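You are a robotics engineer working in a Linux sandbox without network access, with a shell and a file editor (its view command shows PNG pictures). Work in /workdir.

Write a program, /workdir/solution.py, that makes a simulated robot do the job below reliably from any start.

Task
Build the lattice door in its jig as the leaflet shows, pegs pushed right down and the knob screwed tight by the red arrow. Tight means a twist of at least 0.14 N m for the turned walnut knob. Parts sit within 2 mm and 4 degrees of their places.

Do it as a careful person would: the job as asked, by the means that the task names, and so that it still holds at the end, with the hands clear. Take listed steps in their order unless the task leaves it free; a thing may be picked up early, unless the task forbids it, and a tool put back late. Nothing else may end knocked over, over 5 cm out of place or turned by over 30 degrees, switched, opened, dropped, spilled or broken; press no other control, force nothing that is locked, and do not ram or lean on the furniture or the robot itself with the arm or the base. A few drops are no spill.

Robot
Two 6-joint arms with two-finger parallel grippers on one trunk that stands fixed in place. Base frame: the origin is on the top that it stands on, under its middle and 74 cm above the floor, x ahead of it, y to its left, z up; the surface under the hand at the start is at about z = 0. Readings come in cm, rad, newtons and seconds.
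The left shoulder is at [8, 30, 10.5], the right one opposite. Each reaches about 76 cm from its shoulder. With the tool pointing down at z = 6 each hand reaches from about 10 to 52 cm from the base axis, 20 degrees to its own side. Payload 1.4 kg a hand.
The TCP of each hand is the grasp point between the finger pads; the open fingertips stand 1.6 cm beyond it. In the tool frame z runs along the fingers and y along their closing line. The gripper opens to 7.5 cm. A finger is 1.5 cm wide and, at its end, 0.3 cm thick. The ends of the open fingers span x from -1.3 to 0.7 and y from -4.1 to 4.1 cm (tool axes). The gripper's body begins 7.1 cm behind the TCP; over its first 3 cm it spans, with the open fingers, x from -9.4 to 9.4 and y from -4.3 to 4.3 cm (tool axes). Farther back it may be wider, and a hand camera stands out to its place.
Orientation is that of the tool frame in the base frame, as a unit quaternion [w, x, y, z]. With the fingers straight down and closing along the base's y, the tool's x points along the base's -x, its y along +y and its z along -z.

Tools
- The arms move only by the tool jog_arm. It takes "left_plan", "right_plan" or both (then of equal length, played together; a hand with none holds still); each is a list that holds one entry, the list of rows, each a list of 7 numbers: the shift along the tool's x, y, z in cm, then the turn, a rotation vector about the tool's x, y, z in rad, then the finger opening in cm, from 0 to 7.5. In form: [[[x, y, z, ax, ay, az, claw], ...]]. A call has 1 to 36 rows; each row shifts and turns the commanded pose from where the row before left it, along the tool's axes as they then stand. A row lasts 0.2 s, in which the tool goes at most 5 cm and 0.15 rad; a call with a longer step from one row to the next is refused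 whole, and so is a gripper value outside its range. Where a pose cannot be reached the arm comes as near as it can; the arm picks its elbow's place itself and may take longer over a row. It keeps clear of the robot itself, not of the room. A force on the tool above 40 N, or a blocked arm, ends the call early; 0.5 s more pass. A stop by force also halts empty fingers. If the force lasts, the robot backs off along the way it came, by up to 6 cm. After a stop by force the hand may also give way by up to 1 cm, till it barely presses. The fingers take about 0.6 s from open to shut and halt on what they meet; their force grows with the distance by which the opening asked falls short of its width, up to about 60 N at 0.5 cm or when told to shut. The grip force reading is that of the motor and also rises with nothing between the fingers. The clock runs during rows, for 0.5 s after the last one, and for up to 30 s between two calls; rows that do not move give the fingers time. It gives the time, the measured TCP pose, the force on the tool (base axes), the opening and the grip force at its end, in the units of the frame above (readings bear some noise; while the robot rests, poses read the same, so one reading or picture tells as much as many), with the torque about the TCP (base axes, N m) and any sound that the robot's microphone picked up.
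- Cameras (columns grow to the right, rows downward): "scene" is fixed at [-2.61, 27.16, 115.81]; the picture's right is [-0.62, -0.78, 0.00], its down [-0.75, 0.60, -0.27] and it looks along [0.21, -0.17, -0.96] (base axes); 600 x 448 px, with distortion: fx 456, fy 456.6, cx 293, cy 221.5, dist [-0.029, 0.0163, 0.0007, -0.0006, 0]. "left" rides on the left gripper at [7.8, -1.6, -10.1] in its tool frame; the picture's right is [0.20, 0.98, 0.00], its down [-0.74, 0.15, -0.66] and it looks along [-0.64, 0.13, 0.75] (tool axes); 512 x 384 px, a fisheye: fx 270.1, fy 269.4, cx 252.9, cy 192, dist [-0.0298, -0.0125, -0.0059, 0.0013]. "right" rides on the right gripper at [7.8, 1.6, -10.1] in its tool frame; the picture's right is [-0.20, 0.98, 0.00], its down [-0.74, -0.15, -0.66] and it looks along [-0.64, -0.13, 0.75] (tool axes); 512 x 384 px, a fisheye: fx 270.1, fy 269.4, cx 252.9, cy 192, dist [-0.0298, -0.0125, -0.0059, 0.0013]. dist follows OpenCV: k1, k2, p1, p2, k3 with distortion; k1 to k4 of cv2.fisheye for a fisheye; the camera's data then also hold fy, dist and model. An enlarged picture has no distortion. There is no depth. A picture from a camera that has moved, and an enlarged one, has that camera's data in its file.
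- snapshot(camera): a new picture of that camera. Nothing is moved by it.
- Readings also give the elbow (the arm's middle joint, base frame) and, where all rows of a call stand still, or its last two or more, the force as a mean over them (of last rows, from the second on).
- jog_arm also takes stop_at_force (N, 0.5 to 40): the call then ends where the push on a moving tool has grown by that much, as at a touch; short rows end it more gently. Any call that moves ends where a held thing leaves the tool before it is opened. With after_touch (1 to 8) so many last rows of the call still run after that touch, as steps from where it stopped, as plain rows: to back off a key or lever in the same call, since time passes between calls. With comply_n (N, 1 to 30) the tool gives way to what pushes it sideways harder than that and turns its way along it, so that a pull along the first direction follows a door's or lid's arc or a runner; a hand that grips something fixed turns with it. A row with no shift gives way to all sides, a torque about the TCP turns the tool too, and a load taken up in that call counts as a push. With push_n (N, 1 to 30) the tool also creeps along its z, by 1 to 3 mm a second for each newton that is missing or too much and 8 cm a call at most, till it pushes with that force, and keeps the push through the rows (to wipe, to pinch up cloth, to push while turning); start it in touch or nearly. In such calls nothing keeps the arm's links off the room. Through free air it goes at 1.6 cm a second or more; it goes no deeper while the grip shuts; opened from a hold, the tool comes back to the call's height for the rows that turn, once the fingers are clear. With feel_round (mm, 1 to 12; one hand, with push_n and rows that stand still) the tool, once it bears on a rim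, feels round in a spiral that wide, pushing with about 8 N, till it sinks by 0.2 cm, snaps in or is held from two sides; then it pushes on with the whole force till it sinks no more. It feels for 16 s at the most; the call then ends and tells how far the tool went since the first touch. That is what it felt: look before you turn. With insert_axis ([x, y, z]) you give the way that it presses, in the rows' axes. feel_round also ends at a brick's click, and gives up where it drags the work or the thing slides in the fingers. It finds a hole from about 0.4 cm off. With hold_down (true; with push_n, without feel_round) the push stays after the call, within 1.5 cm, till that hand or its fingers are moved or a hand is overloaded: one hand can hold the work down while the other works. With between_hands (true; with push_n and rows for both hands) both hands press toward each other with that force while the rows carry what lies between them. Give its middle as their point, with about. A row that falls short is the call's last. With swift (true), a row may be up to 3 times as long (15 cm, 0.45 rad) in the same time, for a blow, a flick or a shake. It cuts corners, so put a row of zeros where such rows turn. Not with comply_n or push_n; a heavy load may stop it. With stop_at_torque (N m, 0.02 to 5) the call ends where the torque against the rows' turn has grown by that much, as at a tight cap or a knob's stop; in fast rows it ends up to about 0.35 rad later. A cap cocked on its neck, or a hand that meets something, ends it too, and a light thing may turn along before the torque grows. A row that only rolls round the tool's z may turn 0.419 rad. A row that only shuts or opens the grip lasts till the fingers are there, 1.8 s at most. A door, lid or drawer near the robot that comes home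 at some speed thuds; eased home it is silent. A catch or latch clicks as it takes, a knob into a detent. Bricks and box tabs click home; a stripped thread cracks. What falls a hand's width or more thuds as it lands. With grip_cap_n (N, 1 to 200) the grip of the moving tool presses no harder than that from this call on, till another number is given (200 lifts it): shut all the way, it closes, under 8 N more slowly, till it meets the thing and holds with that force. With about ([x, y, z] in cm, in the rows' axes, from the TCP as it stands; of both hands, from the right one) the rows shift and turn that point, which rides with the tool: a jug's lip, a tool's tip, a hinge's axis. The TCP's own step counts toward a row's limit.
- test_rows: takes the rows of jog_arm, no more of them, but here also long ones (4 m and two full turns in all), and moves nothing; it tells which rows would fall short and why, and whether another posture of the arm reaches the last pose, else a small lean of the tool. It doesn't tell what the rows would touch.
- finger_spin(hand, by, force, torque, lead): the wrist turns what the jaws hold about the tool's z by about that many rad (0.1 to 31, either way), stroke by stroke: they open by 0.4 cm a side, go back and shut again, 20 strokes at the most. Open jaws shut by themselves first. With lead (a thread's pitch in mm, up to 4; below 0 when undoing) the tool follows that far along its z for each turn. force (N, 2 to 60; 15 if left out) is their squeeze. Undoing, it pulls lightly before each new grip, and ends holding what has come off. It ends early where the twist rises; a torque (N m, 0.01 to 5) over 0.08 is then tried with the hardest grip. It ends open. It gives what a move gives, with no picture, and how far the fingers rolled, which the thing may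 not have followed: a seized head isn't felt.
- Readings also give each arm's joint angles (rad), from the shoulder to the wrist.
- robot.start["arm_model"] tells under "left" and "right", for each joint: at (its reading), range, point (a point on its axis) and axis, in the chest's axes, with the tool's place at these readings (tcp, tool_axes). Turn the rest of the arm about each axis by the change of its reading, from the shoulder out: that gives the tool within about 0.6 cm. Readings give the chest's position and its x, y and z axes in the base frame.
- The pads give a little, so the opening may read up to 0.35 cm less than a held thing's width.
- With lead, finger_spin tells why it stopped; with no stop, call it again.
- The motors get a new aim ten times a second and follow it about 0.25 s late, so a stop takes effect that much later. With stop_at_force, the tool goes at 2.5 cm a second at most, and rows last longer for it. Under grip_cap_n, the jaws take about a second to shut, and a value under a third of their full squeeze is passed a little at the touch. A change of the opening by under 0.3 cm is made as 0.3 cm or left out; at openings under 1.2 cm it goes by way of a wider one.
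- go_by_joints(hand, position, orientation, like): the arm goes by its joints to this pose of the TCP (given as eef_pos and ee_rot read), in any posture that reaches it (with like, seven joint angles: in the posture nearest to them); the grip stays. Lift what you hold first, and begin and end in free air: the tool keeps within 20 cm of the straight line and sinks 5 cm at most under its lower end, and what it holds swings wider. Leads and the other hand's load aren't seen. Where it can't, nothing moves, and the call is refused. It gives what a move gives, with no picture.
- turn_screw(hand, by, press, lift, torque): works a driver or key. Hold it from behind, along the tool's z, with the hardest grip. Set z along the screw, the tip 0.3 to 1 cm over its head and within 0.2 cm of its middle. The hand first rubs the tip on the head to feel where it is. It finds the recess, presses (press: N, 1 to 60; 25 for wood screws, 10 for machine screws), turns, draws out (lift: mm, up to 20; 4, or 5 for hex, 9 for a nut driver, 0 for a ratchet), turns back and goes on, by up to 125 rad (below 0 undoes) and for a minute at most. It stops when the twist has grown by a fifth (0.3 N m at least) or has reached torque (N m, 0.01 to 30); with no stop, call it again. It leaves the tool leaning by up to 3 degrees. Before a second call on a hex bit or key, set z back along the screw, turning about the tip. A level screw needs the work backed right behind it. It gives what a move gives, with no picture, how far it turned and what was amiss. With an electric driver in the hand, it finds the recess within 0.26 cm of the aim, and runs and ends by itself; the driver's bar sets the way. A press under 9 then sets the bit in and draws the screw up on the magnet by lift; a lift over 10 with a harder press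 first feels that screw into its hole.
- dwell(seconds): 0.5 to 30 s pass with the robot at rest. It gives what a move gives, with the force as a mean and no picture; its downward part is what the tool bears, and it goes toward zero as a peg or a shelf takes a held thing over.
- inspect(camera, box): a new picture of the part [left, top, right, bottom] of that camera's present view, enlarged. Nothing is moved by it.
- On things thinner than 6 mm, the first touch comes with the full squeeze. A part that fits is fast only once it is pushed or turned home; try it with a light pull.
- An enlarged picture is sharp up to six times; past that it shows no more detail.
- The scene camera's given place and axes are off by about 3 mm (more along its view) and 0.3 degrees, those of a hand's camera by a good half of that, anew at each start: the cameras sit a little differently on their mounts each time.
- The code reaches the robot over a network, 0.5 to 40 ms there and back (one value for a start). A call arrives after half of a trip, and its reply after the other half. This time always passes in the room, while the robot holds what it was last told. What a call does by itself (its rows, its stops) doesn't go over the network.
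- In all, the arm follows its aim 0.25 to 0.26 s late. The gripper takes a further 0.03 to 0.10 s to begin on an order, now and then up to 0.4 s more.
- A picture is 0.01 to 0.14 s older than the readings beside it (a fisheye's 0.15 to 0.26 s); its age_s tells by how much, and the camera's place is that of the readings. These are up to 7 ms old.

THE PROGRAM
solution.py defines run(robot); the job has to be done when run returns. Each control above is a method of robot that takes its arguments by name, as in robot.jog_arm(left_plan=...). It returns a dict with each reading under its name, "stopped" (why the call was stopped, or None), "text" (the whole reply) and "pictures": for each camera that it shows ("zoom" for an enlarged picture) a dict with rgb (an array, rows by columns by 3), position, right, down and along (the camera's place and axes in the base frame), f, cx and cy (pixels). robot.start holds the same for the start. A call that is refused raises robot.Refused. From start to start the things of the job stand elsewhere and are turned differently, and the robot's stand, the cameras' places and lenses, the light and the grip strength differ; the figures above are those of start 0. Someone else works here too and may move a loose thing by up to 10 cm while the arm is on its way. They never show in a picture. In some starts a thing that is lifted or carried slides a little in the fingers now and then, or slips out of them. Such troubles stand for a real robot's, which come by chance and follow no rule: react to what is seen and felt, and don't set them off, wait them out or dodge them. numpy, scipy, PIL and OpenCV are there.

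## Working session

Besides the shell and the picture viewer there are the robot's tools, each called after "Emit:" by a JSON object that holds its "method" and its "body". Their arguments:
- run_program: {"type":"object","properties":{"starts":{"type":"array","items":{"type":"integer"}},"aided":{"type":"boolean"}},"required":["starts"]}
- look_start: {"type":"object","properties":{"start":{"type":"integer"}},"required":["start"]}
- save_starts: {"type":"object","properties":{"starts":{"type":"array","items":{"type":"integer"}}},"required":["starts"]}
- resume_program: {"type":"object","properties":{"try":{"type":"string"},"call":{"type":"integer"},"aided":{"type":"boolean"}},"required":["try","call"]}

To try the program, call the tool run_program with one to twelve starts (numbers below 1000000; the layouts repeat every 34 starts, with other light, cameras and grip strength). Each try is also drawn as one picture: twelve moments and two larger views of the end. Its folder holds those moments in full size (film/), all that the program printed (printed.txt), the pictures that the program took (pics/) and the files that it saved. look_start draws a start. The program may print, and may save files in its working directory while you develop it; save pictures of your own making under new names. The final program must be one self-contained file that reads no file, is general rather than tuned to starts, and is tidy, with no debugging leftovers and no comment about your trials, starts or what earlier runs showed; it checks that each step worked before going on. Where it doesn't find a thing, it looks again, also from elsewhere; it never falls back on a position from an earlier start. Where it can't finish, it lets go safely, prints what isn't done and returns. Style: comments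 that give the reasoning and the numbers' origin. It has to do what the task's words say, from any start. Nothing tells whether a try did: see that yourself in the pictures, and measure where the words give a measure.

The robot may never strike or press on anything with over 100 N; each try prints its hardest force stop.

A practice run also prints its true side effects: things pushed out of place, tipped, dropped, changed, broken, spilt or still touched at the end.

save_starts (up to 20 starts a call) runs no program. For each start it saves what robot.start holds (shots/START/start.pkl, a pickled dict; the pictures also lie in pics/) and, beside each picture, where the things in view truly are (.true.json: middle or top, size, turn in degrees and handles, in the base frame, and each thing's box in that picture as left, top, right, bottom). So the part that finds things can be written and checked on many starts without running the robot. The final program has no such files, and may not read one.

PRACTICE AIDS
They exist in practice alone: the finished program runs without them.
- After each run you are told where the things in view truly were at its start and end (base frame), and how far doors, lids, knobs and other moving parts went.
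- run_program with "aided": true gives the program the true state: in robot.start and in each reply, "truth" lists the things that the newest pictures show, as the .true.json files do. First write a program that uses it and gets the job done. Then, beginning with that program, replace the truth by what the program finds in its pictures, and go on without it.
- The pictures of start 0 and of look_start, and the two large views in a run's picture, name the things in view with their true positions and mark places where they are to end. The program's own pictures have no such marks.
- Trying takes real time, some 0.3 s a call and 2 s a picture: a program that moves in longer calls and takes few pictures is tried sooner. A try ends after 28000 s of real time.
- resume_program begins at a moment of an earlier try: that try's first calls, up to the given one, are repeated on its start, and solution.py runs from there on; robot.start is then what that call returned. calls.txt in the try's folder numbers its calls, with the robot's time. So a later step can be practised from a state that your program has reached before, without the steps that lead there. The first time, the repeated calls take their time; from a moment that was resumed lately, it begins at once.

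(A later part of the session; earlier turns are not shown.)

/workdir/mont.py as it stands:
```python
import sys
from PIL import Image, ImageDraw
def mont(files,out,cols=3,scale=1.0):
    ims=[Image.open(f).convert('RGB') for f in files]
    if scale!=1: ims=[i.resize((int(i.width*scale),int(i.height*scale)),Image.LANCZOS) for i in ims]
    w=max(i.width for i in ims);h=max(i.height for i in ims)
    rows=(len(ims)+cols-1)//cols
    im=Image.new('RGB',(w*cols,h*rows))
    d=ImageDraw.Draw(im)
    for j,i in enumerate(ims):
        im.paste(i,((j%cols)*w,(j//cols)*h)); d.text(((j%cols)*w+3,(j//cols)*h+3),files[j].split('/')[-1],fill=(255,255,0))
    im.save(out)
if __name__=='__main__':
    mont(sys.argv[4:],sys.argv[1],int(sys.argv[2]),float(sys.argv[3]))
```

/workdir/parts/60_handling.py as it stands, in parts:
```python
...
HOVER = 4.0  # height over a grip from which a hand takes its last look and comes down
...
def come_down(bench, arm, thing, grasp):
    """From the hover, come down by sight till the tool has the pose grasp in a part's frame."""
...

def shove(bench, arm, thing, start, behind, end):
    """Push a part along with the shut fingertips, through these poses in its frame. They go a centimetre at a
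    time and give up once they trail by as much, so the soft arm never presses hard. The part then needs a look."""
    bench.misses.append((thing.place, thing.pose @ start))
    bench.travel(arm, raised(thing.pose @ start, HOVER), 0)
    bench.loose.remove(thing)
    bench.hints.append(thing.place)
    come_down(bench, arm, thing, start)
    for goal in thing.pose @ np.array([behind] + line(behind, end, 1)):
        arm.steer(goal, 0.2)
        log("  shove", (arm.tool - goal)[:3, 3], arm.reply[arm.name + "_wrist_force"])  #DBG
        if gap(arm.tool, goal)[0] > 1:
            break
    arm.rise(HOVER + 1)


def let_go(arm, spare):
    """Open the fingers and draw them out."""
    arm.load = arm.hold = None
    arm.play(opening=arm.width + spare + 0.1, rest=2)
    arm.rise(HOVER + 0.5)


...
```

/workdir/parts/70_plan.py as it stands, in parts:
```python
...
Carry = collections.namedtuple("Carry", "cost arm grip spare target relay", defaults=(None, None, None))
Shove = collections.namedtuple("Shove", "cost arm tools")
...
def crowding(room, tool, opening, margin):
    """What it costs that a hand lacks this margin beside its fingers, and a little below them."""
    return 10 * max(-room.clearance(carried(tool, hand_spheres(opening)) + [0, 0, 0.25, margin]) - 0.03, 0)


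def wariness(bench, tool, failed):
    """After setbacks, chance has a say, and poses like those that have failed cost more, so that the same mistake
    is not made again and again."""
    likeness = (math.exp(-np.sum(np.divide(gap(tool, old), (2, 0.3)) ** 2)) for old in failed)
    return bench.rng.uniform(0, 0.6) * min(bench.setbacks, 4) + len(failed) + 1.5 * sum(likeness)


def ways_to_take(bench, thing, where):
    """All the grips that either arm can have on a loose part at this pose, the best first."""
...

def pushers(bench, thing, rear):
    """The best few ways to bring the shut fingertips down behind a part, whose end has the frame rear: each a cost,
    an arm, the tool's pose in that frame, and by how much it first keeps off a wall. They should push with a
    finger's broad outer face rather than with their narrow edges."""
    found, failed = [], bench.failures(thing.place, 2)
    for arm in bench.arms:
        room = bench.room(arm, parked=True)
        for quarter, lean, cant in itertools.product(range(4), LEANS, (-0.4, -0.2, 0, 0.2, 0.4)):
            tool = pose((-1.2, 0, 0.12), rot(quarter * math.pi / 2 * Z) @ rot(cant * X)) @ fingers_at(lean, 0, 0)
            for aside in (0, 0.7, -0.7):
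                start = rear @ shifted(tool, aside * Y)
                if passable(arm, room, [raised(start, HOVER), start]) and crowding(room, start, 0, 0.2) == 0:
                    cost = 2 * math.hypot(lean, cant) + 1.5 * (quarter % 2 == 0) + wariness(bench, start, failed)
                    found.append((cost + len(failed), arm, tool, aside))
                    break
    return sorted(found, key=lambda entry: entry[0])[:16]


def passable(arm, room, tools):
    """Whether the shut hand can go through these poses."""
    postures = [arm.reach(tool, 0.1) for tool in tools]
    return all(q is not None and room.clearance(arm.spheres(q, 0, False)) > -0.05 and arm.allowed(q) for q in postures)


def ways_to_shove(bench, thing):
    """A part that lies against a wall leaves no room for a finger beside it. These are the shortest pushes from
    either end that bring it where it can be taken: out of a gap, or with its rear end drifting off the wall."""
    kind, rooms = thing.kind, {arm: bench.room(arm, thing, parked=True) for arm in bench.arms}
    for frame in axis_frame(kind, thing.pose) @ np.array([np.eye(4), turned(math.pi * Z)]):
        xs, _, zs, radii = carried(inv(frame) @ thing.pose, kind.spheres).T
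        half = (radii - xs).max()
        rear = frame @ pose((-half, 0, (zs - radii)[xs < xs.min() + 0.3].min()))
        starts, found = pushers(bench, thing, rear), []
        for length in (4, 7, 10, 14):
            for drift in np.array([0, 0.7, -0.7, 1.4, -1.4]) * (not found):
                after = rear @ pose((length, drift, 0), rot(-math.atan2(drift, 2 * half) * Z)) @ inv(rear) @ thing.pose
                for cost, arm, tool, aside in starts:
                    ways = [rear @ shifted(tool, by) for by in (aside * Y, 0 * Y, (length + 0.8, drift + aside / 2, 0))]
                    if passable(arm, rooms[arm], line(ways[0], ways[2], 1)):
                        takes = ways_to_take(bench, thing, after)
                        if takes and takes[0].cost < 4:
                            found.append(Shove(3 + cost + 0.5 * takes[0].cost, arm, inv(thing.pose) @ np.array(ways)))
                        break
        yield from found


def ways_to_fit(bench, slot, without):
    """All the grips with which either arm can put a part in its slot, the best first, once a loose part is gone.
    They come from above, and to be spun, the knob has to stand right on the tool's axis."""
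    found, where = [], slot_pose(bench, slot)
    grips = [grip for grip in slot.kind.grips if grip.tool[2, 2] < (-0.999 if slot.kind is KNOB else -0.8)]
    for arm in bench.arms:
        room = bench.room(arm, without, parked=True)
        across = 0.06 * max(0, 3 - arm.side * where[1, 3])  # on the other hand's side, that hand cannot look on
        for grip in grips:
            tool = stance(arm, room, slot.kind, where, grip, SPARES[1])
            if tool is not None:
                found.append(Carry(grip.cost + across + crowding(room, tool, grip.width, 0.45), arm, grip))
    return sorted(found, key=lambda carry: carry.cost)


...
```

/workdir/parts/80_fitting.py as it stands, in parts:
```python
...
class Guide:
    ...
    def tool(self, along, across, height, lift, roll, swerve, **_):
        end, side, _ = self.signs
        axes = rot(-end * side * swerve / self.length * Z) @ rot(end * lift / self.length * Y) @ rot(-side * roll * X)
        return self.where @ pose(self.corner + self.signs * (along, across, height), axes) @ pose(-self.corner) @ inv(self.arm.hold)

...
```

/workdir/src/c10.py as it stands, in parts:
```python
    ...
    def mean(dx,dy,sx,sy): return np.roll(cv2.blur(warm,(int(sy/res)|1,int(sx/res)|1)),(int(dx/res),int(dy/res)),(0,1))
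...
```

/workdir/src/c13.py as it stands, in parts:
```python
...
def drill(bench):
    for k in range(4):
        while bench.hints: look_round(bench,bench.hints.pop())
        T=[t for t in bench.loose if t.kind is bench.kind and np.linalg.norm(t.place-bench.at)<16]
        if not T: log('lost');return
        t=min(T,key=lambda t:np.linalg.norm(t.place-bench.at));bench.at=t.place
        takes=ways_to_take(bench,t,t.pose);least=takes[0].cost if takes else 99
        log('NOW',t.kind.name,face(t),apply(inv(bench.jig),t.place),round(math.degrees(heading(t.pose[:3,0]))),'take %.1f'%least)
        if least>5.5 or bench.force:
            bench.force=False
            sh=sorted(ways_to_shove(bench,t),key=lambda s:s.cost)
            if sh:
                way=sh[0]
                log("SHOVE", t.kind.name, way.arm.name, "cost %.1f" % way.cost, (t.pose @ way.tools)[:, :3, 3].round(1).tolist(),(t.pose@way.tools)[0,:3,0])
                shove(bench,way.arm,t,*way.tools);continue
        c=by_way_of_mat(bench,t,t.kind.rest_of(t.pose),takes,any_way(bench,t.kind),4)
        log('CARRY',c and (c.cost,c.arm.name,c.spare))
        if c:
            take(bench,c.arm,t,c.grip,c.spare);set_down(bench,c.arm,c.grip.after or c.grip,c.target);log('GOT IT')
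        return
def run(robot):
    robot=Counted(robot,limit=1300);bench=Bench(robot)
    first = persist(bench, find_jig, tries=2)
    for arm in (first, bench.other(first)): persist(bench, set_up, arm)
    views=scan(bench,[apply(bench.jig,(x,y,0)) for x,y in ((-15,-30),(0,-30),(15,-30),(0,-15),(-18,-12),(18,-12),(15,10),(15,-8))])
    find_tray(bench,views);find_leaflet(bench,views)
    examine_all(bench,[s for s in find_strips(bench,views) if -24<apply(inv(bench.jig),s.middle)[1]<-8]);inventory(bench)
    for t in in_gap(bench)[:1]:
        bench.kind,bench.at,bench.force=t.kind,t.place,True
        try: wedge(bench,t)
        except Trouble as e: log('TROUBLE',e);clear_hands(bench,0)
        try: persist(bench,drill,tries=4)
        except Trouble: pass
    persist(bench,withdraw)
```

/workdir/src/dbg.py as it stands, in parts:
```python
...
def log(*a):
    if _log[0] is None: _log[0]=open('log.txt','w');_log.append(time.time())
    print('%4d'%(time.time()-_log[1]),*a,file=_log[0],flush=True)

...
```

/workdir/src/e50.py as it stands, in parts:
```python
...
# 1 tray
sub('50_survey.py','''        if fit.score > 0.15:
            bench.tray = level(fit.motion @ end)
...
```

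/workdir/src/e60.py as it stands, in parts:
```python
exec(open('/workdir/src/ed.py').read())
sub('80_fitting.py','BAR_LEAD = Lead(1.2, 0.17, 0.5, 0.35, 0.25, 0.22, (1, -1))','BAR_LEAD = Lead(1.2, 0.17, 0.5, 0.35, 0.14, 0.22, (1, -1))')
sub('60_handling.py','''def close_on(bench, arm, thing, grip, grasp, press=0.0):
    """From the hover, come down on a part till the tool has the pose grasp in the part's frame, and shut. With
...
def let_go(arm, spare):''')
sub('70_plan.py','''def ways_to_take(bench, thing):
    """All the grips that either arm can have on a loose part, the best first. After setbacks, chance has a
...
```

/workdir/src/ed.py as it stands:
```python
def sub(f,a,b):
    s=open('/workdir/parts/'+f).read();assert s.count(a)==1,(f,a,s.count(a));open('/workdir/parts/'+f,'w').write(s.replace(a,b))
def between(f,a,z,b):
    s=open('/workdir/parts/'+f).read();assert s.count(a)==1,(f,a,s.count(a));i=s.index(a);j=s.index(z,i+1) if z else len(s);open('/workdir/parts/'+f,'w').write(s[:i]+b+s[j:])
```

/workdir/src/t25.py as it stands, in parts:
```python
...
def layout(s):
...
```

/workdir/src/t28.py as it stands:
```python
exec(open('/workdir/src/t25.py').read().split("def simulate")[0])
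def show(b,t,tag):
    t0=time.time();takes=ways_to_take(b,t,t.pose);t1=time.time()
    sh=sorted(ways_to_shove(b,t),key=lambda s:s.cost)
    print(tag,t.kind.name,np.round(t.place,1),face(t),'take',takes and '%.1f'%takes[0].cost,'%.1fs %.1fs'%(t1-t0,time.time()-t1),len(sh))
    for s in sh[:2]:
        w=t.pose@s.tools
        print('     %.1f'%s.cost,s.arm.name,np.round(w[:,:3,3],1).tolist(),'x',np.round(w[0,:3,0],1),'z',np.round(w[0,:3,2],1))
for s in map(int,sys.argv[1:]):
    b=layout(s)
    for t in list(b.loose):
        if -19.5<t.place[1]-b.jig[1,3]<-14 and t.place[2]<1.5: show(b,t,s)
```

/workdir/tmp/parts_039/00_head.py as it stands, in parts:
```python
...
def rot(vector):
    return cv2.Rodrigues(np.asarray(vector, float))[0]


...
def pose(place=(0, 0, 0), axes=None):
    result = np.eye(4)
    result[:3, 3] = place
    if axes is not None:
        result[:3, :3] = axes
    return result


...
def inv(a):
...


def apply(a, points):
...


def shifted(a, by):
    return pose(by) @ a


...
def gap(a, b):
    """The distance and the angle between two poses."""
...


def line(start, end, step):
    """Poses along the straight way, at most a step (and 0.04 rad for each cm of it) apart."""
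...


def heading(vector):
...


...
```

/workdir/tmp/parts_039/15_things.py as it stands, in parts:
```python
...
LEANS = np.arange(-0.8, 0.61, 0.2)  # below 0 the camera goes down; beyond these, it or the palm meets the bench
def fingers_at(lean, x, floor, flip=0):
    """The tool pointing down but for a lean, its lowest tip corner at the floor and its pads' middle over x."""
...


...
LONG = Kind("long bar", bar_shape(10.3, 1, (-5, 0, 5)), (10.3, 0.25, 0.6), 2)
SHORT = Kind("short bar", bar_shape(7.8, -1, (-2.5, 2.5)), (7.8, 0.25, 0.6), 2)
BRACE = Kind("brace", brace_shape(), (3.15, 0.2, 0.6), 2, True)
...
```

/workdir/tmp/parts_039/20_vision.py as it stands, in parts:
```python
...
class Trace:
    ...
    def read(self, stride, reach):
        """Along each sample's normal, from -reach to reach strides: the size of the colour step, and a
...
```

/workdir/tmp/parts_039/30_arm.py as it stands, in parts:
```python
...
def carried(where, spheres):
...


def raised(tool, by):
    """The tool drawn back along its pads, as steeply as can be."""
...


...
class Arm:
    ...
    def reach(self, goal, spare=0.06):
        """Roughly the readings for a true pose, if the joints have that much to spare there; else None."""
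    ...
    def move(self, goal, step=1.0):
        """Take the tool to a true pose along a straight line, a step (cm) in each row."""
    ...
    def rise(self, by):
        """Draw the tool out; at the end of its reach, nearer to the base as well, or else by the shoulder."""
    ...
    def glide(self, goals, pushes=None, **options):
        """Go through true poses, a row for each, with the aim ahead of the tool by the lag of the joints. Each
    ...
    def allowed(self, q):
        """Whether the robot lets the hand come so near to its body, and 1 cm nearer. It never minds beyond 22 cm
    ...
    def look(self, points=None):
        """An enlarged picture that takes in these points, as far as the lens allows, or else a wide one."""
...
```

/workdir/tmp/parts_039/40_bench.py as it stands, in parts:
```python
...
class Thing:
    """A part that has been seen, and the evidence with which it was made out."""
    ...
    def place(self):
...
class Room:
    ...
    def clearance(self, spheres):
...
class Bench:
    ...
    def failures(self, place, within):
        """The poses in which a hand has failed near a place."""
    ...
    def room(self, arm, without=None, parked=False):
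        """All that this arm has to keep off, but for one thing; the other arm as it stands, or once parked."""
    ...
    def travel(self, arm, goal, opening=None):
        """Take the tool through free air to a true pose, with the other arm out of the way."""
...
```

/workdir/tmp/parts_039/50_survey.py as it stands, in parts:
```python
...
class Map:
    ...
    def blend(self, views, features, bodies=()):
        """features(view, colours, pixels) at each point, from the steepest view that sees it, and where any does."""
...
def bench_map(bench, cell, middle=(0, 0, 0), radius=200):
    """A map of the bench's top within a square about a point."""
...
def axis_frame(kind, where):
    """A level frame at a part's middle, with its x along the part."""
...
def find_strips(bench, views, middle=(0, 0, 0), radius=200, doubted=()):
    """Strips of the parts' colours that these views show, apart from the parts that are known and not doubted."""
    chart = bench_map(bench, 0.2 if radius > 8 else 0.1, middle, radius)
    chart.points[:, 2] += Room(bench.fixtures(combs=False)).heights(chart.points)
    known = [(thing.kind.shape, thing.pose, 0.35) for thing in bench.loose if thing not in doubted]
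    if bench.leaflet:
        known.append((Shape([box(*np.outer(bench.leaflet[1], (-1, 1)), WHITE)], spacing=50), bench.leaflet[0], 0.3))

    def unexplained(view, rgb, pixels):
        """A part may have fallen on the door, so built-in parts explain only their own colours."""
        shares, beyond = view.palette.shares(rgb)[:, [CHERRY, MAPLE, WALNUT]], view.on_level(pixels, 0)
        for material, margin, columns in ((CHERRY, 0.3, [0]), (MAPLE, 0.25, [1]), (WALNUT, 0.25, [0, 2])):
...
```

```bash
cd /workdir; cat > src/e61.py <<'E'
exec(open('/workdir/src/ed.py').read())
sub('50_survey.py','''    chart = bench_map(bench, 0.2 if radius > 8 else 0.1, middle, radius)
''','''    # Seen from above, a brace is 0.4 cm wide. The coarse map, which is fooled less often, may just miss that.
    chart = bench_map(bench, 0.1 if radius < 8 else 0.14 if bench.surveys > 1 else 0.2, middle, radius)
''')
between('60_handling.py','def shove(bench','def let_go','''def shove(bench, arm, thing, start, behind, end):
    """Push a part along with the shut fingertips, through these poses in its frame. They give up once they trail
    by 2.5 cm, which takes about 7 N. The part then needs a look."""
    bench.misses.append((thing.place, thing.pose @ start))
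    bench.travel(arm, raised(thing.pose @ start, HOVER), 0)
    bench.loose.remove(thing)
    bench.hints.append(thing.place)
    come_down(bench, arm, thing, start)
    for goal in thing.pose @ np.array([behind] + line(behind, end, 1)):
        arm.glide([goal])
        log("  shove", (arm.tool - goal)[:3, 3], arm.reply[arm.name + "_wrist_force"])  #DBG
        if gap(arm.tool, goal)[0] > 2.5:
            break
    arm.move(arm.tool @ inv(end) @ blend(end, start, 0.1))
    arm.rise(HOVER + 1)


''')
between('70_plan.py','def pushers(','def ways_to_fit','''def passable(arm, room, tools):
    """Whether the shut hand can go through these poses."""
    postures = [arm.reach(tool, 0.1) for tool in tools]
    return all(q is not None and room.clearance(arm.spheres(q, 0, False)) > -0.05 for q in postures)


def pushes(bench, thing, rear, length):
    """The ways to push a part that far from its rear end, whose frame has x along the push. The fingertips come
    down behind it, if need be a little aside, and then close in till a wall stops them. They should push with a
    finger's broad outer face rather than with their narrow edges."""
    failed = bench.failures(thing.place, 2)
    for arm in bench.arms:
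        rooms = [bench.room(arm, without, parked=True) for without in (None, thing)]
        for quarter, lean, cant in itertools.product(range(4), LEANS, (-0.4, -0.2, 0, 0.2, 0.4)):
            behind = pose(-1.2 * X, rot(quarter * math.pi / 2 * Z) @ rot(cant * X)) @ fingers_at(lean, 0, 0)
            for aside in (0, 0.7, -0.7):
                # The push is a little longer than the part's way, as the fingers trail by a centimetre.
                start, end = (rear @ shifted(behind, (x, aside, 0)) for x in (0, length + 1.8))
                if (crowding(rooms[0], start, 0, 0.2) == 0 and passable(arm, rooms[0], [raised(start, HOVER), start])
                        and passable(arm, rooms[1], line(start, end, 1.5))):
                    cost = 2 * math.hypot(lean, cant) + 1.5 * (quarter % 2 == 0) + wariness(bench, start, failed)
                    tools = [start, rear @ behind, rear @ shifted(behind, (length + 1.8) * X)]
                    yield Shove(cost + len(failed), arm, inv(thing.pose) @ np.array(tools))
                    break


def ways_to_shove(bench, thing):
    """A part that lies against a wall leaves no room for a finger beside it. These are the shortest pushes, from
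    either end, that bring it where it can be taken. The walls all run along the jig's axes."""
    yaw = heading((inv(bench.jig) @ axis_frame(thing.kind, thing.pose))[:3, 0])
    square = round(yaw / (math.pi / 2)) * math.pi / 2
    for way in (0, math.pi):
        frame = pose(thing.place, bench.jig[:3, :3] @ rot((way + (square if abs(yaw - square) < 0.2 else yaw)) * Z))
        spheres = carried(inv(frame) @ thing.pose, thing.kind.spheres)
        x, y, zs, r = *spheres[spheres[:, 0].argmin(), :2], spheres[spheres[:, 0] < spheres[:, 0].min() + 0.2, 2], spheres[0, 3]
        rear = frame @ pose((x - r, y, zs.min() - r + 0.25 * (np.ptp(zs) + 2 * r)))
        for length in range(4, 17, 2):
            takes = ways_to_take(bench, thing, shifted(thing.pose, (length - 1) * frame[:3, 0]))
            if takes and takes[0].cost < 3.2:
                for push in sorted(pushes(bench, thing, rear, length), key=lambda push: push.cost)[:8]:
                    if all(push.arm.allowed(push.arm.reach(tool, -1)) for tool in thing.pose @ push.tools):
                        yield push._replace(cost=3 + push.cost + 0.1 * length)
                break


''')
E
python3 src/e61.py; python3 - <<'E'
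s=open('/workdir/src/t28.py').read()
s+='''
b=layout(32)
for x,y,face_ in ((38.2,1.9,0),(34,1.9,0),(28,1.9,0),(33,-0.8,0),(33,1.5,1),(33,-0.4,1)):
    t=[t for t in b.loose if t.kind is BRACE][1];t.pose=pose((x,y,0))@BRACE.rests[face_];show(b,t,'w')
for s in (9,22,1):
  b=layout(s);y0=b.jig[1,3]
  for k,f,y in ((SHORT,0,-15.25),(LONG,0,-15.25),(LONG,1,-15.6),(SHORT,0,15.25),(BRACE,0,-15.2)):
    t=Thing(k,pose((34,y0+y,0))@k.rests[f]);b.loose=[u for u in b.loose if abs(u.place[1]-t.place[1])>3]+[t];show(b,t,'w%d'%y0)
'''
open('/workdir/src/t28.py','w').write(s)
E
python3 build.py; timeout 570 python3 src/t28.py 5 9 22 32
```

```text
5 short bar [48.7  5.2  0.6] +z take 0.1 0.2s 0.9s 16
     3.8 left [[48.9, 14.5, 1.9], [49.6, 14.5, 1.9], [49.6, 8.7, 1.9]] x [-1. -0. -0.] z [ 0.  -0.2 -1. ]
     3.8 left [[49.4, 14.1, 2.0], [49.4, 14.1, 2.0], [49.4, 8.3, 2.0]] x [-1.  -0.  -0.2] z [ 0.2  0.  -1. ]
5 brace [32.7  6.2  0.6] +z take 3.2 0.5s 5.9s 8
     4.0 left [[37.0, 6.1, 1.9], [37.0, 6.1, 1.9], [25.2, 6.1, 1.9]] x [ 0.  1. -0.] z [-0. -0. -1.]
     4.4 right [[36.7, 5.4, 1.9], [36.7, 6.1, 1.9], [24.9, 6.1, 1.9]] x [-0. -1. -0.] z [ 0.2  0.  -1. ]
9 long bar [ 22.9 -33.9   0.6] +z take 1.9 0.2s 4.1s 8
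     3.4 right [[34.4, -34.4, 1.9], [34.4, -33.7, 1.9], [28.6, -33.7, 1.9]] x [-0.  1. -0.] z [ 0. -0. -1.]
     3.4 right [[34.4, -34.4, 1.9], [34.4, -33.7, 1.9], [28.6, -33.7, 1.9]] x [-0. -1. -0.] z [ 0.  0. -1.]
22 long bar [41.9  5.3  0.3] +y take 2.1 0.2s 2.9s 16
     3.4 right [[30.4, 5.3, 1.8], [30.4, 5.3, 1.8], [36.2, 5.3, 1.8]] x [-0. -1. -0.] z [ 0.  0. -1.]
     3.4 left [[30.4, 5.3, 1.8], [30.4, 5.3, 1.8], [36.2, 5.3, 1.8]] x [ 0.  1. -0.] z [-0. -0. -1.]
32 brace [51.6  1.   0.6] +z take 2.1 0.0s 0.7s 16
     4.2 left [[50.6, 5.3, 2.0], [50.6, 5.3, 2.0], [50.6, -0.5, 2.0]] x [-0.9  0.  -0.4] z [ 0.4 -0.  -0.9]
     4.3 right [[49.9, 4.9, 2.0], [50.6, 4.9, 2.0], [50.6, -0.9, 2.0]] x [-0.9  0.1 -0.4] z [ 0.4  0.2 -0.9]
32 brace [38.2  1.5  0.6] +z take 5.5 0.5s 6.0s 16
     4.4 left [[33.5, 1.0, 1.9], [33.5, 1.7, 1.9], [45.3, 1.7, 1.9]] x [ 0.  1. -0.] z [ 0.2 -0.  -1. ]
     4.4 left [[33.9, 1.2, 2.0], [33.9, 1.9, 2.0], [45.7, 1.9, 2.0]] x [ 0.   1.  -0.2] z [-0.  -0.2 -1. ]
w brace [38.2  1.9  0.6] +z take [] 0.4s 5.4s 8
     4.4 left [[33.5, 1.2, 1.9], [33.5, 1.9, 1.9], [45.3, 1.9, 1.9]] x [ 0.  1. -0.] z [ 0.2 -0.  -1. ]
     4.4 left [[33.8, 1.4, 2.0], [33.8, 2.1, 2.0], [45.7, 2.1, 2.0]] x [ 0.   1.  -0.2] z [-0.  -0.2 -1. ]
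w brace [34.   1.9  0.6] +z take [] 0.4s 5.2s 16
     4.2 left [[38.4, 1.2, 1.9], [38.4, 1.9, 1.9], [24.5, 1.9, 1.9]] x [ 0.  1. -0.] z [-0. -0. -1.]
     4.6 left [[38.0, 1.2, 1.9], [38.0, 1.9, 1.9], [24.2, 1.9, 1.9]] x [ 0.  1. -0.] z [ 0.2 -0.  -1. ]
w brace [28.   1.9  0.6] +z take [] 0.6s 4.2s 8
     3.6 left [[32.4, 1.2, 1.9], [32.4, 1.9, 1.9], [24.5, 1.9, 1.9]] x [ 0.  1. -0.] z [-0. -0. -1.]
     4.0 left [[32.0, 1.2, 1.9], [32.0, 1.9, 1.9], [24.2, 1.9, 1.9]] x [ 0.  1. -0.] z [ 0.2 -0.  -1. ]
w brace [33.  -0.8  0.6] +z take 6.3 0.6s 6.2s 16
     4.2 right [[37.4, -0.1, 1.9], [37.4, -0.8, 1.9], [23.5, -0.8, 1.9]] x [-0. -1. -0.] z [ 0.  0. -1.]
     4.6 right [[28.3, -0.1, 1.9], [28.3, -0.8, 1.9], [42.1, -0.8, 1.9]] x [-0. -1. -0.] z [ 0.2  0.  -1. ]
w brace [33.   1.5  0.2] +y take 3.4 0.2s 3.0s 16
     4.2 left [[37.4, 1.2, 1.7], [37.4, 1.9, 1.7], [23.5, 1.9, 1.7]] x [ 0.  1. -0.] z [-0. -0. -1.]
     4.6 left [[37.0, 1.2, 1.7], [37.0, 1.9, 1.7], [23.2, 1.9, 1.7]] x [ 0.  1. -0.] z [ 0.2 -0.  -1. ]
w brace [33.  -0.4  0.2] +y take 3.4 0.2s 3.2s 16
     4.2 left [[28.6, 0.7, 1.7], [28.6, 0.0, 1.7], [42.4, 0.0, 1.7]] x [ 0.  1. -0.] z [-0. -0. -1.]
     4.2 right [[37.4, -0.0, 1.7], [37.4, -0.0, 1.7], [23.5, 0.0, 1.7]] x [-0. -1. -0.] z [ 0.  0. -1.]
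w-17 short bar [ 34.  -33.2   0.6] +z take [] 0.4s 3.2s 16
     3.8 right [[25.0, -33.8, 1.9], [25.0, -33.2, 1.9], [34.8, -33.2, 1.9]] x [ 0.  1. -0.] z [-0. -0. -1.]
     4.0 right [[43.0, -33.8, 1.9], [43.0, -33.2, 1.9], [31.2, -33.2, 1.9]] x [ 0.  1. -0.] z [-0. -0. -1.]
w-17 long bar [ 34.  -33.2   0.6] +z take [] 0.4s 2.3s 16
     3.6 right [[22.5, -33.8, 1.9], [22.5, -33.2, 1.9], [30.3, -33.2, 1.9]] x [ 0.  1. -0.] z [-0. -0. -1.]
     3.8 right [[45.5, -33.8, 1.9], [45.5, -33.2, 1.9], [35.7, -33.2, 1.9]] x [ 0.  1. -0.] z [-0. -0. -1.]
w-17 long bar [ 34.  -33.5   0.3] +y take [] 0.2s 1.5s 16
     3.6 right [[22.5, -33.8, 1.7], [22.5, -33.2, 1.7], [30.3, -33.2, 1.7]] x [ 0.  1. -0.] z [-0. -0. -1.]
     4.0 right [[22.5, -34.1, 1.8], [22.5, -33.4, 1.8], [30.3, -33.4, 1.8]] x [0.  1.  0.2] z [ 0.   0.2 -1. ]
w-17 short bar [34.  -2.6  0.6] +z take [] 0.5s 4.7s 16
     4.0 right [[25.0, -1.9, 1.9], [25.0, -2.6, 1.9], [36.8, -2.6, 1.9]] x [-0. -1. -0.] z [ 0.  0. -1.]
     4.2 right [[42.7, -1.9, 1.9], [42.7, -2.6, 1.9], [32.9, -2.6, 1.9]] x [-0. -1. -0.] z [ 0.2  0.  -1. ]
w-17 brace [ 34.  -33.1   0.6] +z take [] 0.4s 4.6s 16
     4.4 right [[29.6, -33.8, 1.9], [29.6, -33.1, 1.9], [45.4, -33.1, 1.9]] x [ 0.  1. -0.] z [-0. -0. -1.]
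     4.4 right [[38.4, -33.8, 1.9], [38.4, -33.1, 1.9], [22.5, -33.1, 1.9]] x [ 0.  1. -0.] z [-0. -0. -1.]
w22 short bar [34.   6.9  0.6] +z take [] 0.5s 4.4s 16
     3.8 left [[43.0, 6.2, 1.9], [43.0, 6.9, 1.9], [33.2, 6.9, 1.9]] x [ 0.  1. -0.] z [-0. -0. -1.]
     4.0 left [[25.0, 6.2, 1.9], [25.0, 6.9, 1.9], [36.8, 6.9, 1.9]] x [ 0.  1. -0.] z [-0. -0. -1.]
w22 long bar [34.   6.9  0.6] +z take [] 0.6s 3.5s 16
     3.8 left [[22.5, 6.2, 1.9], [22.5, 6.9, 1.9], [32.3, 6.9, 1.9]] x [ 0.  1. -0.] z [-0. -0. -1.]
     4.0 left [[45.2, 6.2, 1.9], [45.2, 6.9, 1.9], [37.4, 6.9, 1.9]] x [ 0.  1. -0.] z [ 0.2 -0.  -1. ]
w22 long bar [34.   6.5  0.3] +y take [] 0.2s 1.8s 16
     3.8 left [[22.5, 6.2, 1.7], [22.5, 6.9, 1.7], [32.3, 6.9, 1.7]] x [ 0.  1. -0.] z [-0. -0. -1.]
     4.0 left [[45.2, 6.2, 1.7], [45.2, 6.9, 1.7], [37.4, 6.9, 1.7]] x [ 0.  1. -0.] z [ 0.2 -0.  -1. ]
w22 short bar [34.  37.4  0.6] +z take [] 0.3s 2.8s 16
     3.8 left [[25.0, 38.1, 1.9], [25.0, 37.4, 1.9], [34.8, 37.4, 1.9]] x [-0. -1. -0.] z [ 0.  0. -1.]
     4.0 left [[43.0, 38.1, 1.9], [43.0, 37.4, 1.9], [31.2, 37.4, 1.9]] x [-0. -1. -0.] z [ 0.  0. -1.]
w22 brace [34.   6.9  0.6] +z take [] 0.4s 5.3s 16
     4.2 left [[38.4, 6.2, 1.9], [38.4, 6.9, 1.9], [24.5, 6.9, 1.9]] x [ 0.  1. -0.] z [-0. -0. -1.]
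     4.4 left [[29.6, 6.2, 1.9], [29.6, 6.9, 1.9], [45.4, 6.9, 1.9]] x [ 0.  1. -0.] z [-0. -0. -1.]
w12 short bar [34.  -3.2  0.6] +z take [] 0.6s 4.4s 16
     4.0 left [[25.0, -3.8, 1.9], [25.0, -3.2, 1.9], [36.8, -3.2, 1.9]] x [ 0.  1. -0.] z [-0. -0. -1.]
     4.4 left [[42.7, -3.6, 2.0], [42.7, -2.9, 2.0], [32.9, -2.9, 2.0]] x [ 0.   1.  -0.2] z [ 0.2 -0.2 -1. ]
w12 long bar [34.  -3.2  0.6] +z take [] 0.6s 3.2s 16
     3.8 left [[22.5, -3.8, 1.9], [22.5, -3.2, 1.9], [32.3, -3.2, 1.9]] x [ 0.  1. -0.] z [-0. -0. -1.]
     4.2 left [[45.2, -3.6, 2.0], [45.2, -2.9, 2.0], [37.4, -2.9, 2.0]] x [ 0.   1.  -0.2] z [ 0.2 -0.2 -1. ]
w12 long bar [34.  -3.5  0.3] +y take [] 0.2s 2.0s 16
     3.8 left [[22.5, -3.8, 1.7], [22.5, -3.1, 1.7], [32.3, -3.1, 1.7]] x [ 0.  1. -0.] z [-0. -0. -1.]
     4.2 left [[45.2, -3.6, 1.8], [45.2, -2.9, 1.8], [37.4, -2.9, 1.8]] x [ 0.   1.  -0.2] z [ 0.2 -0.2 -1. ]
w12 short bar [34.  27.4  0.6] +z take [] 0.4s 3.3s 16
     3.8 left [[25.0, 28.0, 1.9], [25.0, 27.4, 1.9], [34.8, 27.4, 1.9]] x [-0. -1. -0.] z [ 0.  0. -1.]
     4.2 left [[25.0, 27.8, 2.0], [25.0, 27.1, 2.0], [34.8, 27.1, 2.0]] x [-0.  -1.  -0.2] z [ 0.   0.2 -1. ]
w12 brace [34.  -3.1  0.6] +z take [] 0.4s 5.5s 16
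     4.6 left [[38.0, -3.8, 1.9], [38.0, -3.1, 1.9], [24.2, -3.1, 1.9]] x [ 0.  1. -0.] z [ 0.2 -0.  -1. ]
     4.6 left [[38.4, -3.6, 2.0], [38.4, -2.9, 2.0], [24.5, -2.9, 2.0]] x [ 0.   1.  -0.2] z [-0.  -0.2 -1. ]
```

```bash
cd /workdir; cat > src/e62.py <<'E'
exec(open('/workdir/src/ed.py').read())
between('70_plan.py','        spheres = carried(inv(frame) @ thing.pose, thing.kind.spheres)\n','        for length in range','''        corners = apply(inv(frame) @ thing.pose, thing.kind.half * list(itertools.product((-1, 1), repeat=3)))
        xs, ys, zs = corners[corners[:, 0].argsort()[:4]].T
        rear = frame @ pose((xs.min(), ys.mean(), zs.min() + 0.25 * np.ptp(zs)))
''')
E
python3 src/e62.py; grep -n "" runs/039_start28/log.txt | awk '/CARRY short bar/{c++} {print}' | sed -n '/CHECKPOINT.*short/,/CHECKPOINT.*brace/p' | cut -c1-170 | grep -n "CARRY\|TROUBLE\|attempt\|seen" | head -60
```

```text
2:375: 980 CARRY short bar right cost 0.3 +z [ 19.124 -43.931   1.1  ] None  spare 2.0  
9:382: 998   attempt 0 [ 1 -1  1] [0. 0. 0. 0. 0. 0.]
27:400:1025    seen  [-0.   0.   0.6] far [-0.   1.4] roll 0.5
35:408:1038 CARRY short bar right cost 0.3 +z [ 35.214 -49.315   1.5  ] None  spare 2.0  
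43:416:1051   attempt 0 [ 1 -1  1] [0. 0. 0. 0. 0. 0.]
62:435:1085    seen  [0.  0.3 0.1] far [-0.4  1.1] roll 0.6
70:443:1098 CARRY short bar right cost 1.9 +z [ 51.54  -59.374   1.13 ] None  spare 2.0  
77:450:1116   attempt 0 [1 1 1] [0. 0. 0. 0. 0. 0.]
95:468:1147    seen  [-0.6 -0.1  4.4] far [-0.3  3.8] roll -0.3
105:478:1188   attempt 1 [-1  1  1] [ 0.204  0.353 -0.059 -0.357 -0.394 -0.096]
123:496:1219    seen  [0.8 0.5 5.2] far [0.1 3.7] roll -0.3
130:503:1233    seen  [0.5 0.2 4.6] far [0.1 4.3] roll -0.6
138:511:1265   attempt 2 [1 1 1] [ 0.07   0.365 -0.095 -0.544 -0.328  0.124]
156:529:1291    seen  [-0.7  0.   4.3] far [-0.3  4.2] roll -0.5
166:539:1317   attempt 3 [-1  1  1] [ 0.101  0.357 -0.033 -0.323 -0.523  0.172]
184:557:1336    seen  [0.7 0.1 4.8] far [-0.1  3.8] roll -0.1
191:564:1346    seen  [0.8 0.  4.5] far [-0.2  4.3] roll -0.4
199:572:1367 TROUBLE the short bar does not go in
205:578:1409 CARRY short bar right cost 0.3 +z [20.271  0.025  0.6  ] None  spare 2.0  
212:585:1420   attempt 0 [ 1 -1  1] [0. 0. 0. 0. 0. 0.]
231:604:1442    seen  [-0.4  0.5  0.2] far [-0.2  0.6] roll -0.4
```

```bash
cd /workdir; sed -n 443,480p runs/039_start28/log.txt | cut -c1-200; python3 - <<'E'
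import glob,os
fs=sorted(glob.glob('/workdir/runs/039_start28/d0*.jpg'))
print(' '.join(os.path.basename(f)[1:-4] for f in fs if 180<=int(os.path.basename(f)[1:5])<=215))
E
```

```text
1098 CARRY short bar right cost 1.9 +z [ 51.54  -59.374   1.13 ] None  spare 2.0  
1102   sight 0.71 466 [-0.051  0.085 -0.128 -0.227 -0.003  0.568] arm [-0.001  0.004  0.052] ends (np.True_, array([0.52, 0.49]), array([109, 115]))
1105   sight 0.70 426 [ 0.007  0.003  0.019 -0.187  0.042 -0.026] arm [ 0.004  0.003 -0.007] ends (np.True_, array([0.55, 0.53]), array([112, 141]))
1107   grasp miss [ 0.077 -0.028  0.088 -0.239 -0.011  0.033] sag [0.276 0.503 0.102] 0.0
1108   width 0.42 0.5 52.1
1110   hold 0.59 181 [-0.038 -0.043 -0.024 -0.02  -0.119 -0.473] sd [0.02  0.014 0.038 0.15  0.209 0.136]
1116   watched True
1116   attempt 0 [1 1 1] [0. 0. 0. 0. 0. 0.]
1119   align 0.57 2434 [0.012 0.034 0.023] [0.001 0.002 0.002 0.015 0.014 0.011]
1121   side 0.62 2140 [ 0.085 -0.01   0.083] eye [0.163 0.833 0.529]
1121   hold 0.59 165 [ 0.084  0.002 -0.086  0.077  0.341  0.048] sd [0.011 0.012 0.008 0.196 0.127 0.195]
1121   hold 0.50 350 [-0.024  0.033 -0.008 -0.15   0.073  0.237] sd [0.006 0.006 0.007 0.153 0.052 0.118]
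1127   align 0.56 2432 [ 0.023 -0.032 -0.005] [0.001 0.002 0.003 0.014 0.014 0.011]
1127   hold 0.53 181 [-0.033 -0.007  0.03  -0.291 -0.193  0.164] sd [0.015 0.009 0.024 0.145 0.13  0.11 ]
1128    above [-1.9 -1.8 16.8] far [-2.1 20.8] roll -19.8
1129          [-2.5 -1.9 10.9] far [-2.1 15.2] roll -20.1
1131          [ 2.7  0.6 10.7] far [-1.2 13.5] roll -20.1
1133          [ 2.4 -0.8  8.3] far [-1.6  8.2] roll -19.7
1135          [2.  0.8 8.2] far [0.6 7.5] roll -20.1
1139          [-0.9  1.   5.5] far [1.4 5.7] roll -0.6
1141          [-0.8 -0.4  3.6] far [-0.4  3.2] roll -0.4
1144   align 0.51 1829 [0.041 0.046 0.106] [0.002 0.003 0.003 0.02  0.016 0.015]
1147   side 0.53 2033 [ 0.062 -0.026  0.029] eye [0.164 0.794 0.585]
1147   hold 0.60 139 [ 0.043  0.    -0.02   0.106  0.252 -0.026] sd [0.014 0.012 0.011 0.195 0.149 0.196]
1147   hold 0.55 291 [-0.006  0.     0.006 -0.142 -0.014  0.087] sd [0.009 0.007 0.009 0.15  0.065 0.134]
1147    seen  [-0.6 -0.1  4.4] far [-0.3  3.8] roll -0.3
1152          [ 1.4 -0.6  5. ] far [-0.1  3.8] roll -0.3
1157          [0.5 0.3 4.5] far [0.2 4. ] roll -0.0
1161          [ 1.6 -0.6  5.1] far [-0.4  3.7] roll -0.0
1165          [-0.1  0.6  4.5] far [0.6 4.4] roll 0.2
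1170          [ 1.3 -0.6  4.6] far [-0.1  3.6] roll -0.2
1174          [1.6 0.2 4.9] far [0.4 3.4] roll 0.1
1180          [ 1.5 -0.   4.9] far [0.4 3.6] roll 0.0
1186          [1.6 0.2 4.9] far [0.2 3.8] roll -0.1
1188          [-0.1 -1.5 23.4] far [-1.3 24. ] roll -0.7
1188   attempt 1 [-1  1  1] [ 0.204  0.353 -0.059 -0.357 -0.394 -0.096]
1191   align 0.48 2314 [-0.058  0.039 -0.09 ] [0.002 0.002 0.003 0.018 0.016 0.014]
1194   side 0.56 2268 [-0.022 -0.028  0.024] eye [0.16  0.815 0.557]
0180_hold 0181_hold 0182_hold 0183_hold 0184_hold 0185_hold 0186_review 0187_sight 0188_sight 0189_hold 0190_hold 0191_hold 0192_hold 0193_hold 0194_hold 0195_hold 0196_hold 0197_hold 0198_hold 0199_hold 0200_hold 0201_hold 0202_hold 0203_hold 0204_hold 0205_hold 0206_hold 0207_hold 0208_hold 0209_hold 0210_hold 0211_hold 0212_hold 0213_hold 0214_hold 0215_hold
```

```bash
cd /workdir/runs/039_start28; python3 /workdir/mont.py /workdir/tmp/m.png 2 1.3 d0187_sight.jpg d0189_hold.jpg d0197_hold.jpg d0198_hold.jpg
```

```text
(no output)
```

View /workdir/tmp/m.png

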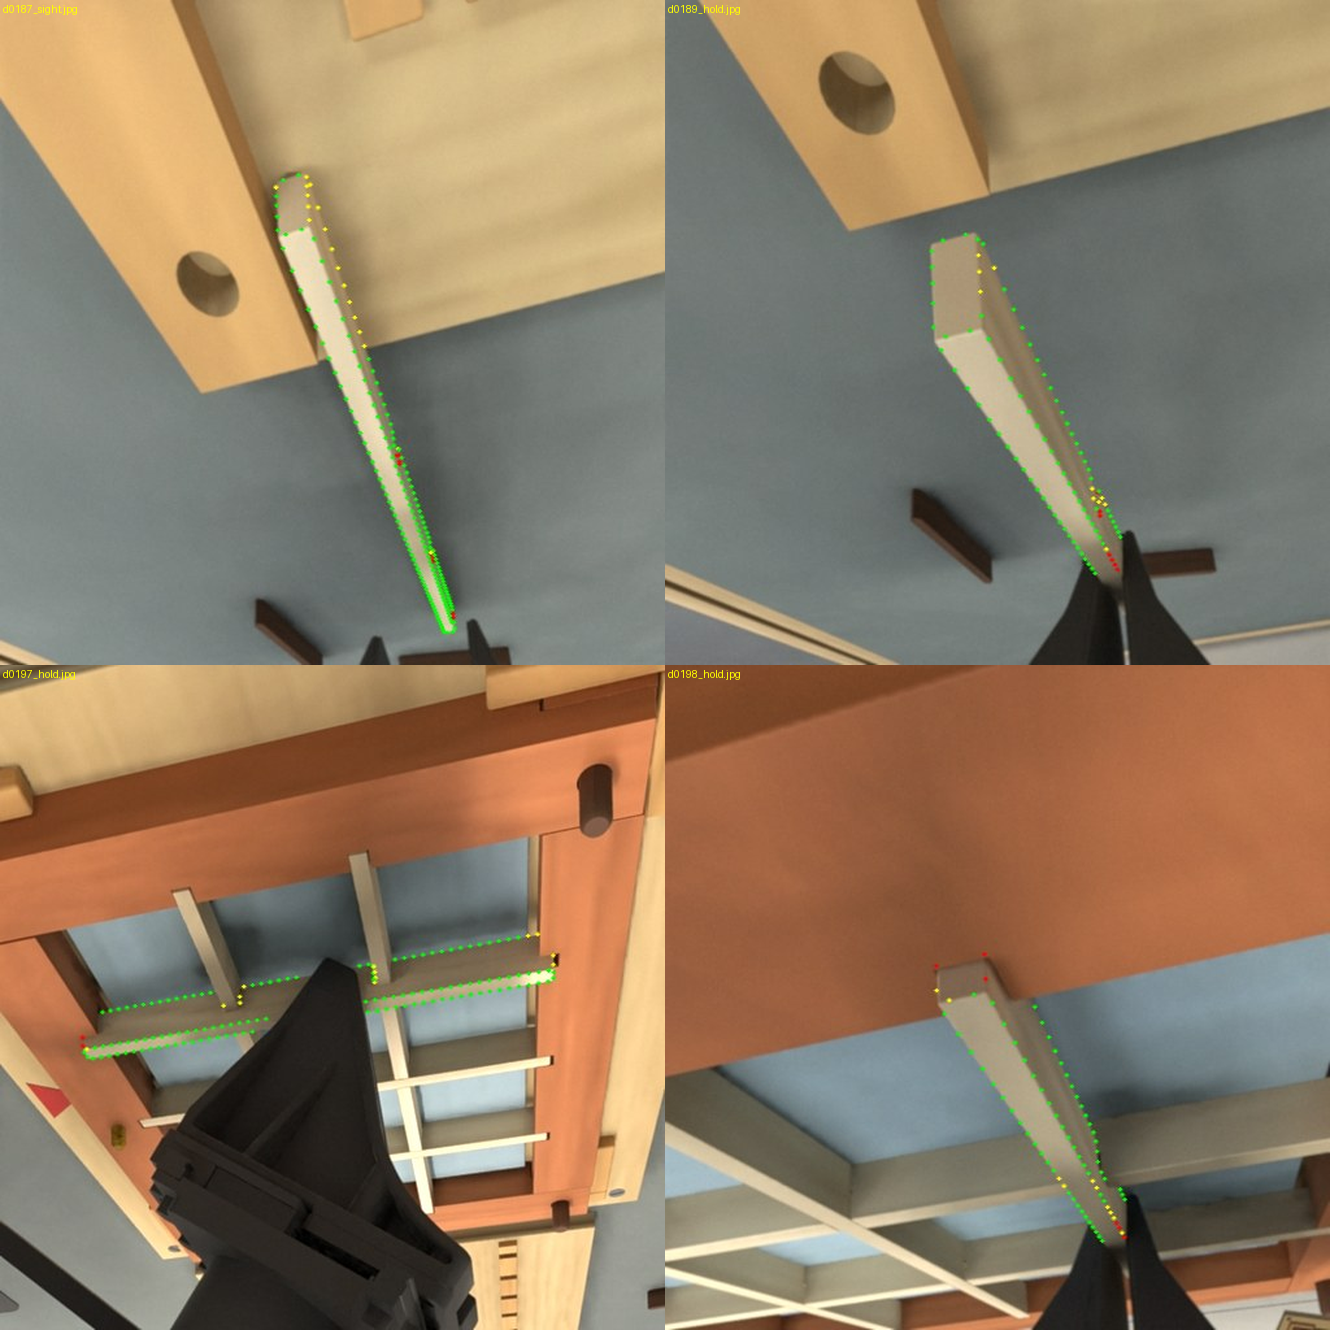

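```bash
cd /workdir; cat > src/e63.py <<'E'
exec(open('/workdir/src/ed.py').read())
sub('70_plan.py','''                found.append(Carry(grip.cost + across + crowding(room, tool, grip.width, 0.45), arm, grip))
''','''                low = tool[2, 2] > -0.9  # fingers that lean far reach over the parts beside the slot
                found.append(Carry(grip.cost + across + low + crowding(room, tool, grip.width, 0.45), arm, grip))
''')
E
python3 src/e63.py; sed -i 's/ways_to_take(bench,t,t.pose);least/ways_to_take(bench,t,t.pose);least/; s/bench.kind,bench.at,bench.force=t.kind,t.place,True/bench.kind,bench.at,bench.force,bench.surveys=t.kind,t.place,True,2;bench.loose+=[]/; s/np.linalg.norm(t.place-bench.at)<16\]/np.linalg.norm(t.place-bench.at)<16 and abs(t.place[1]-bench.at[1])<3 and abs(t.pose[0,0])>.7]/' src/c13.py; python3 build.py src/c13.py
```

```text
(no output)
```

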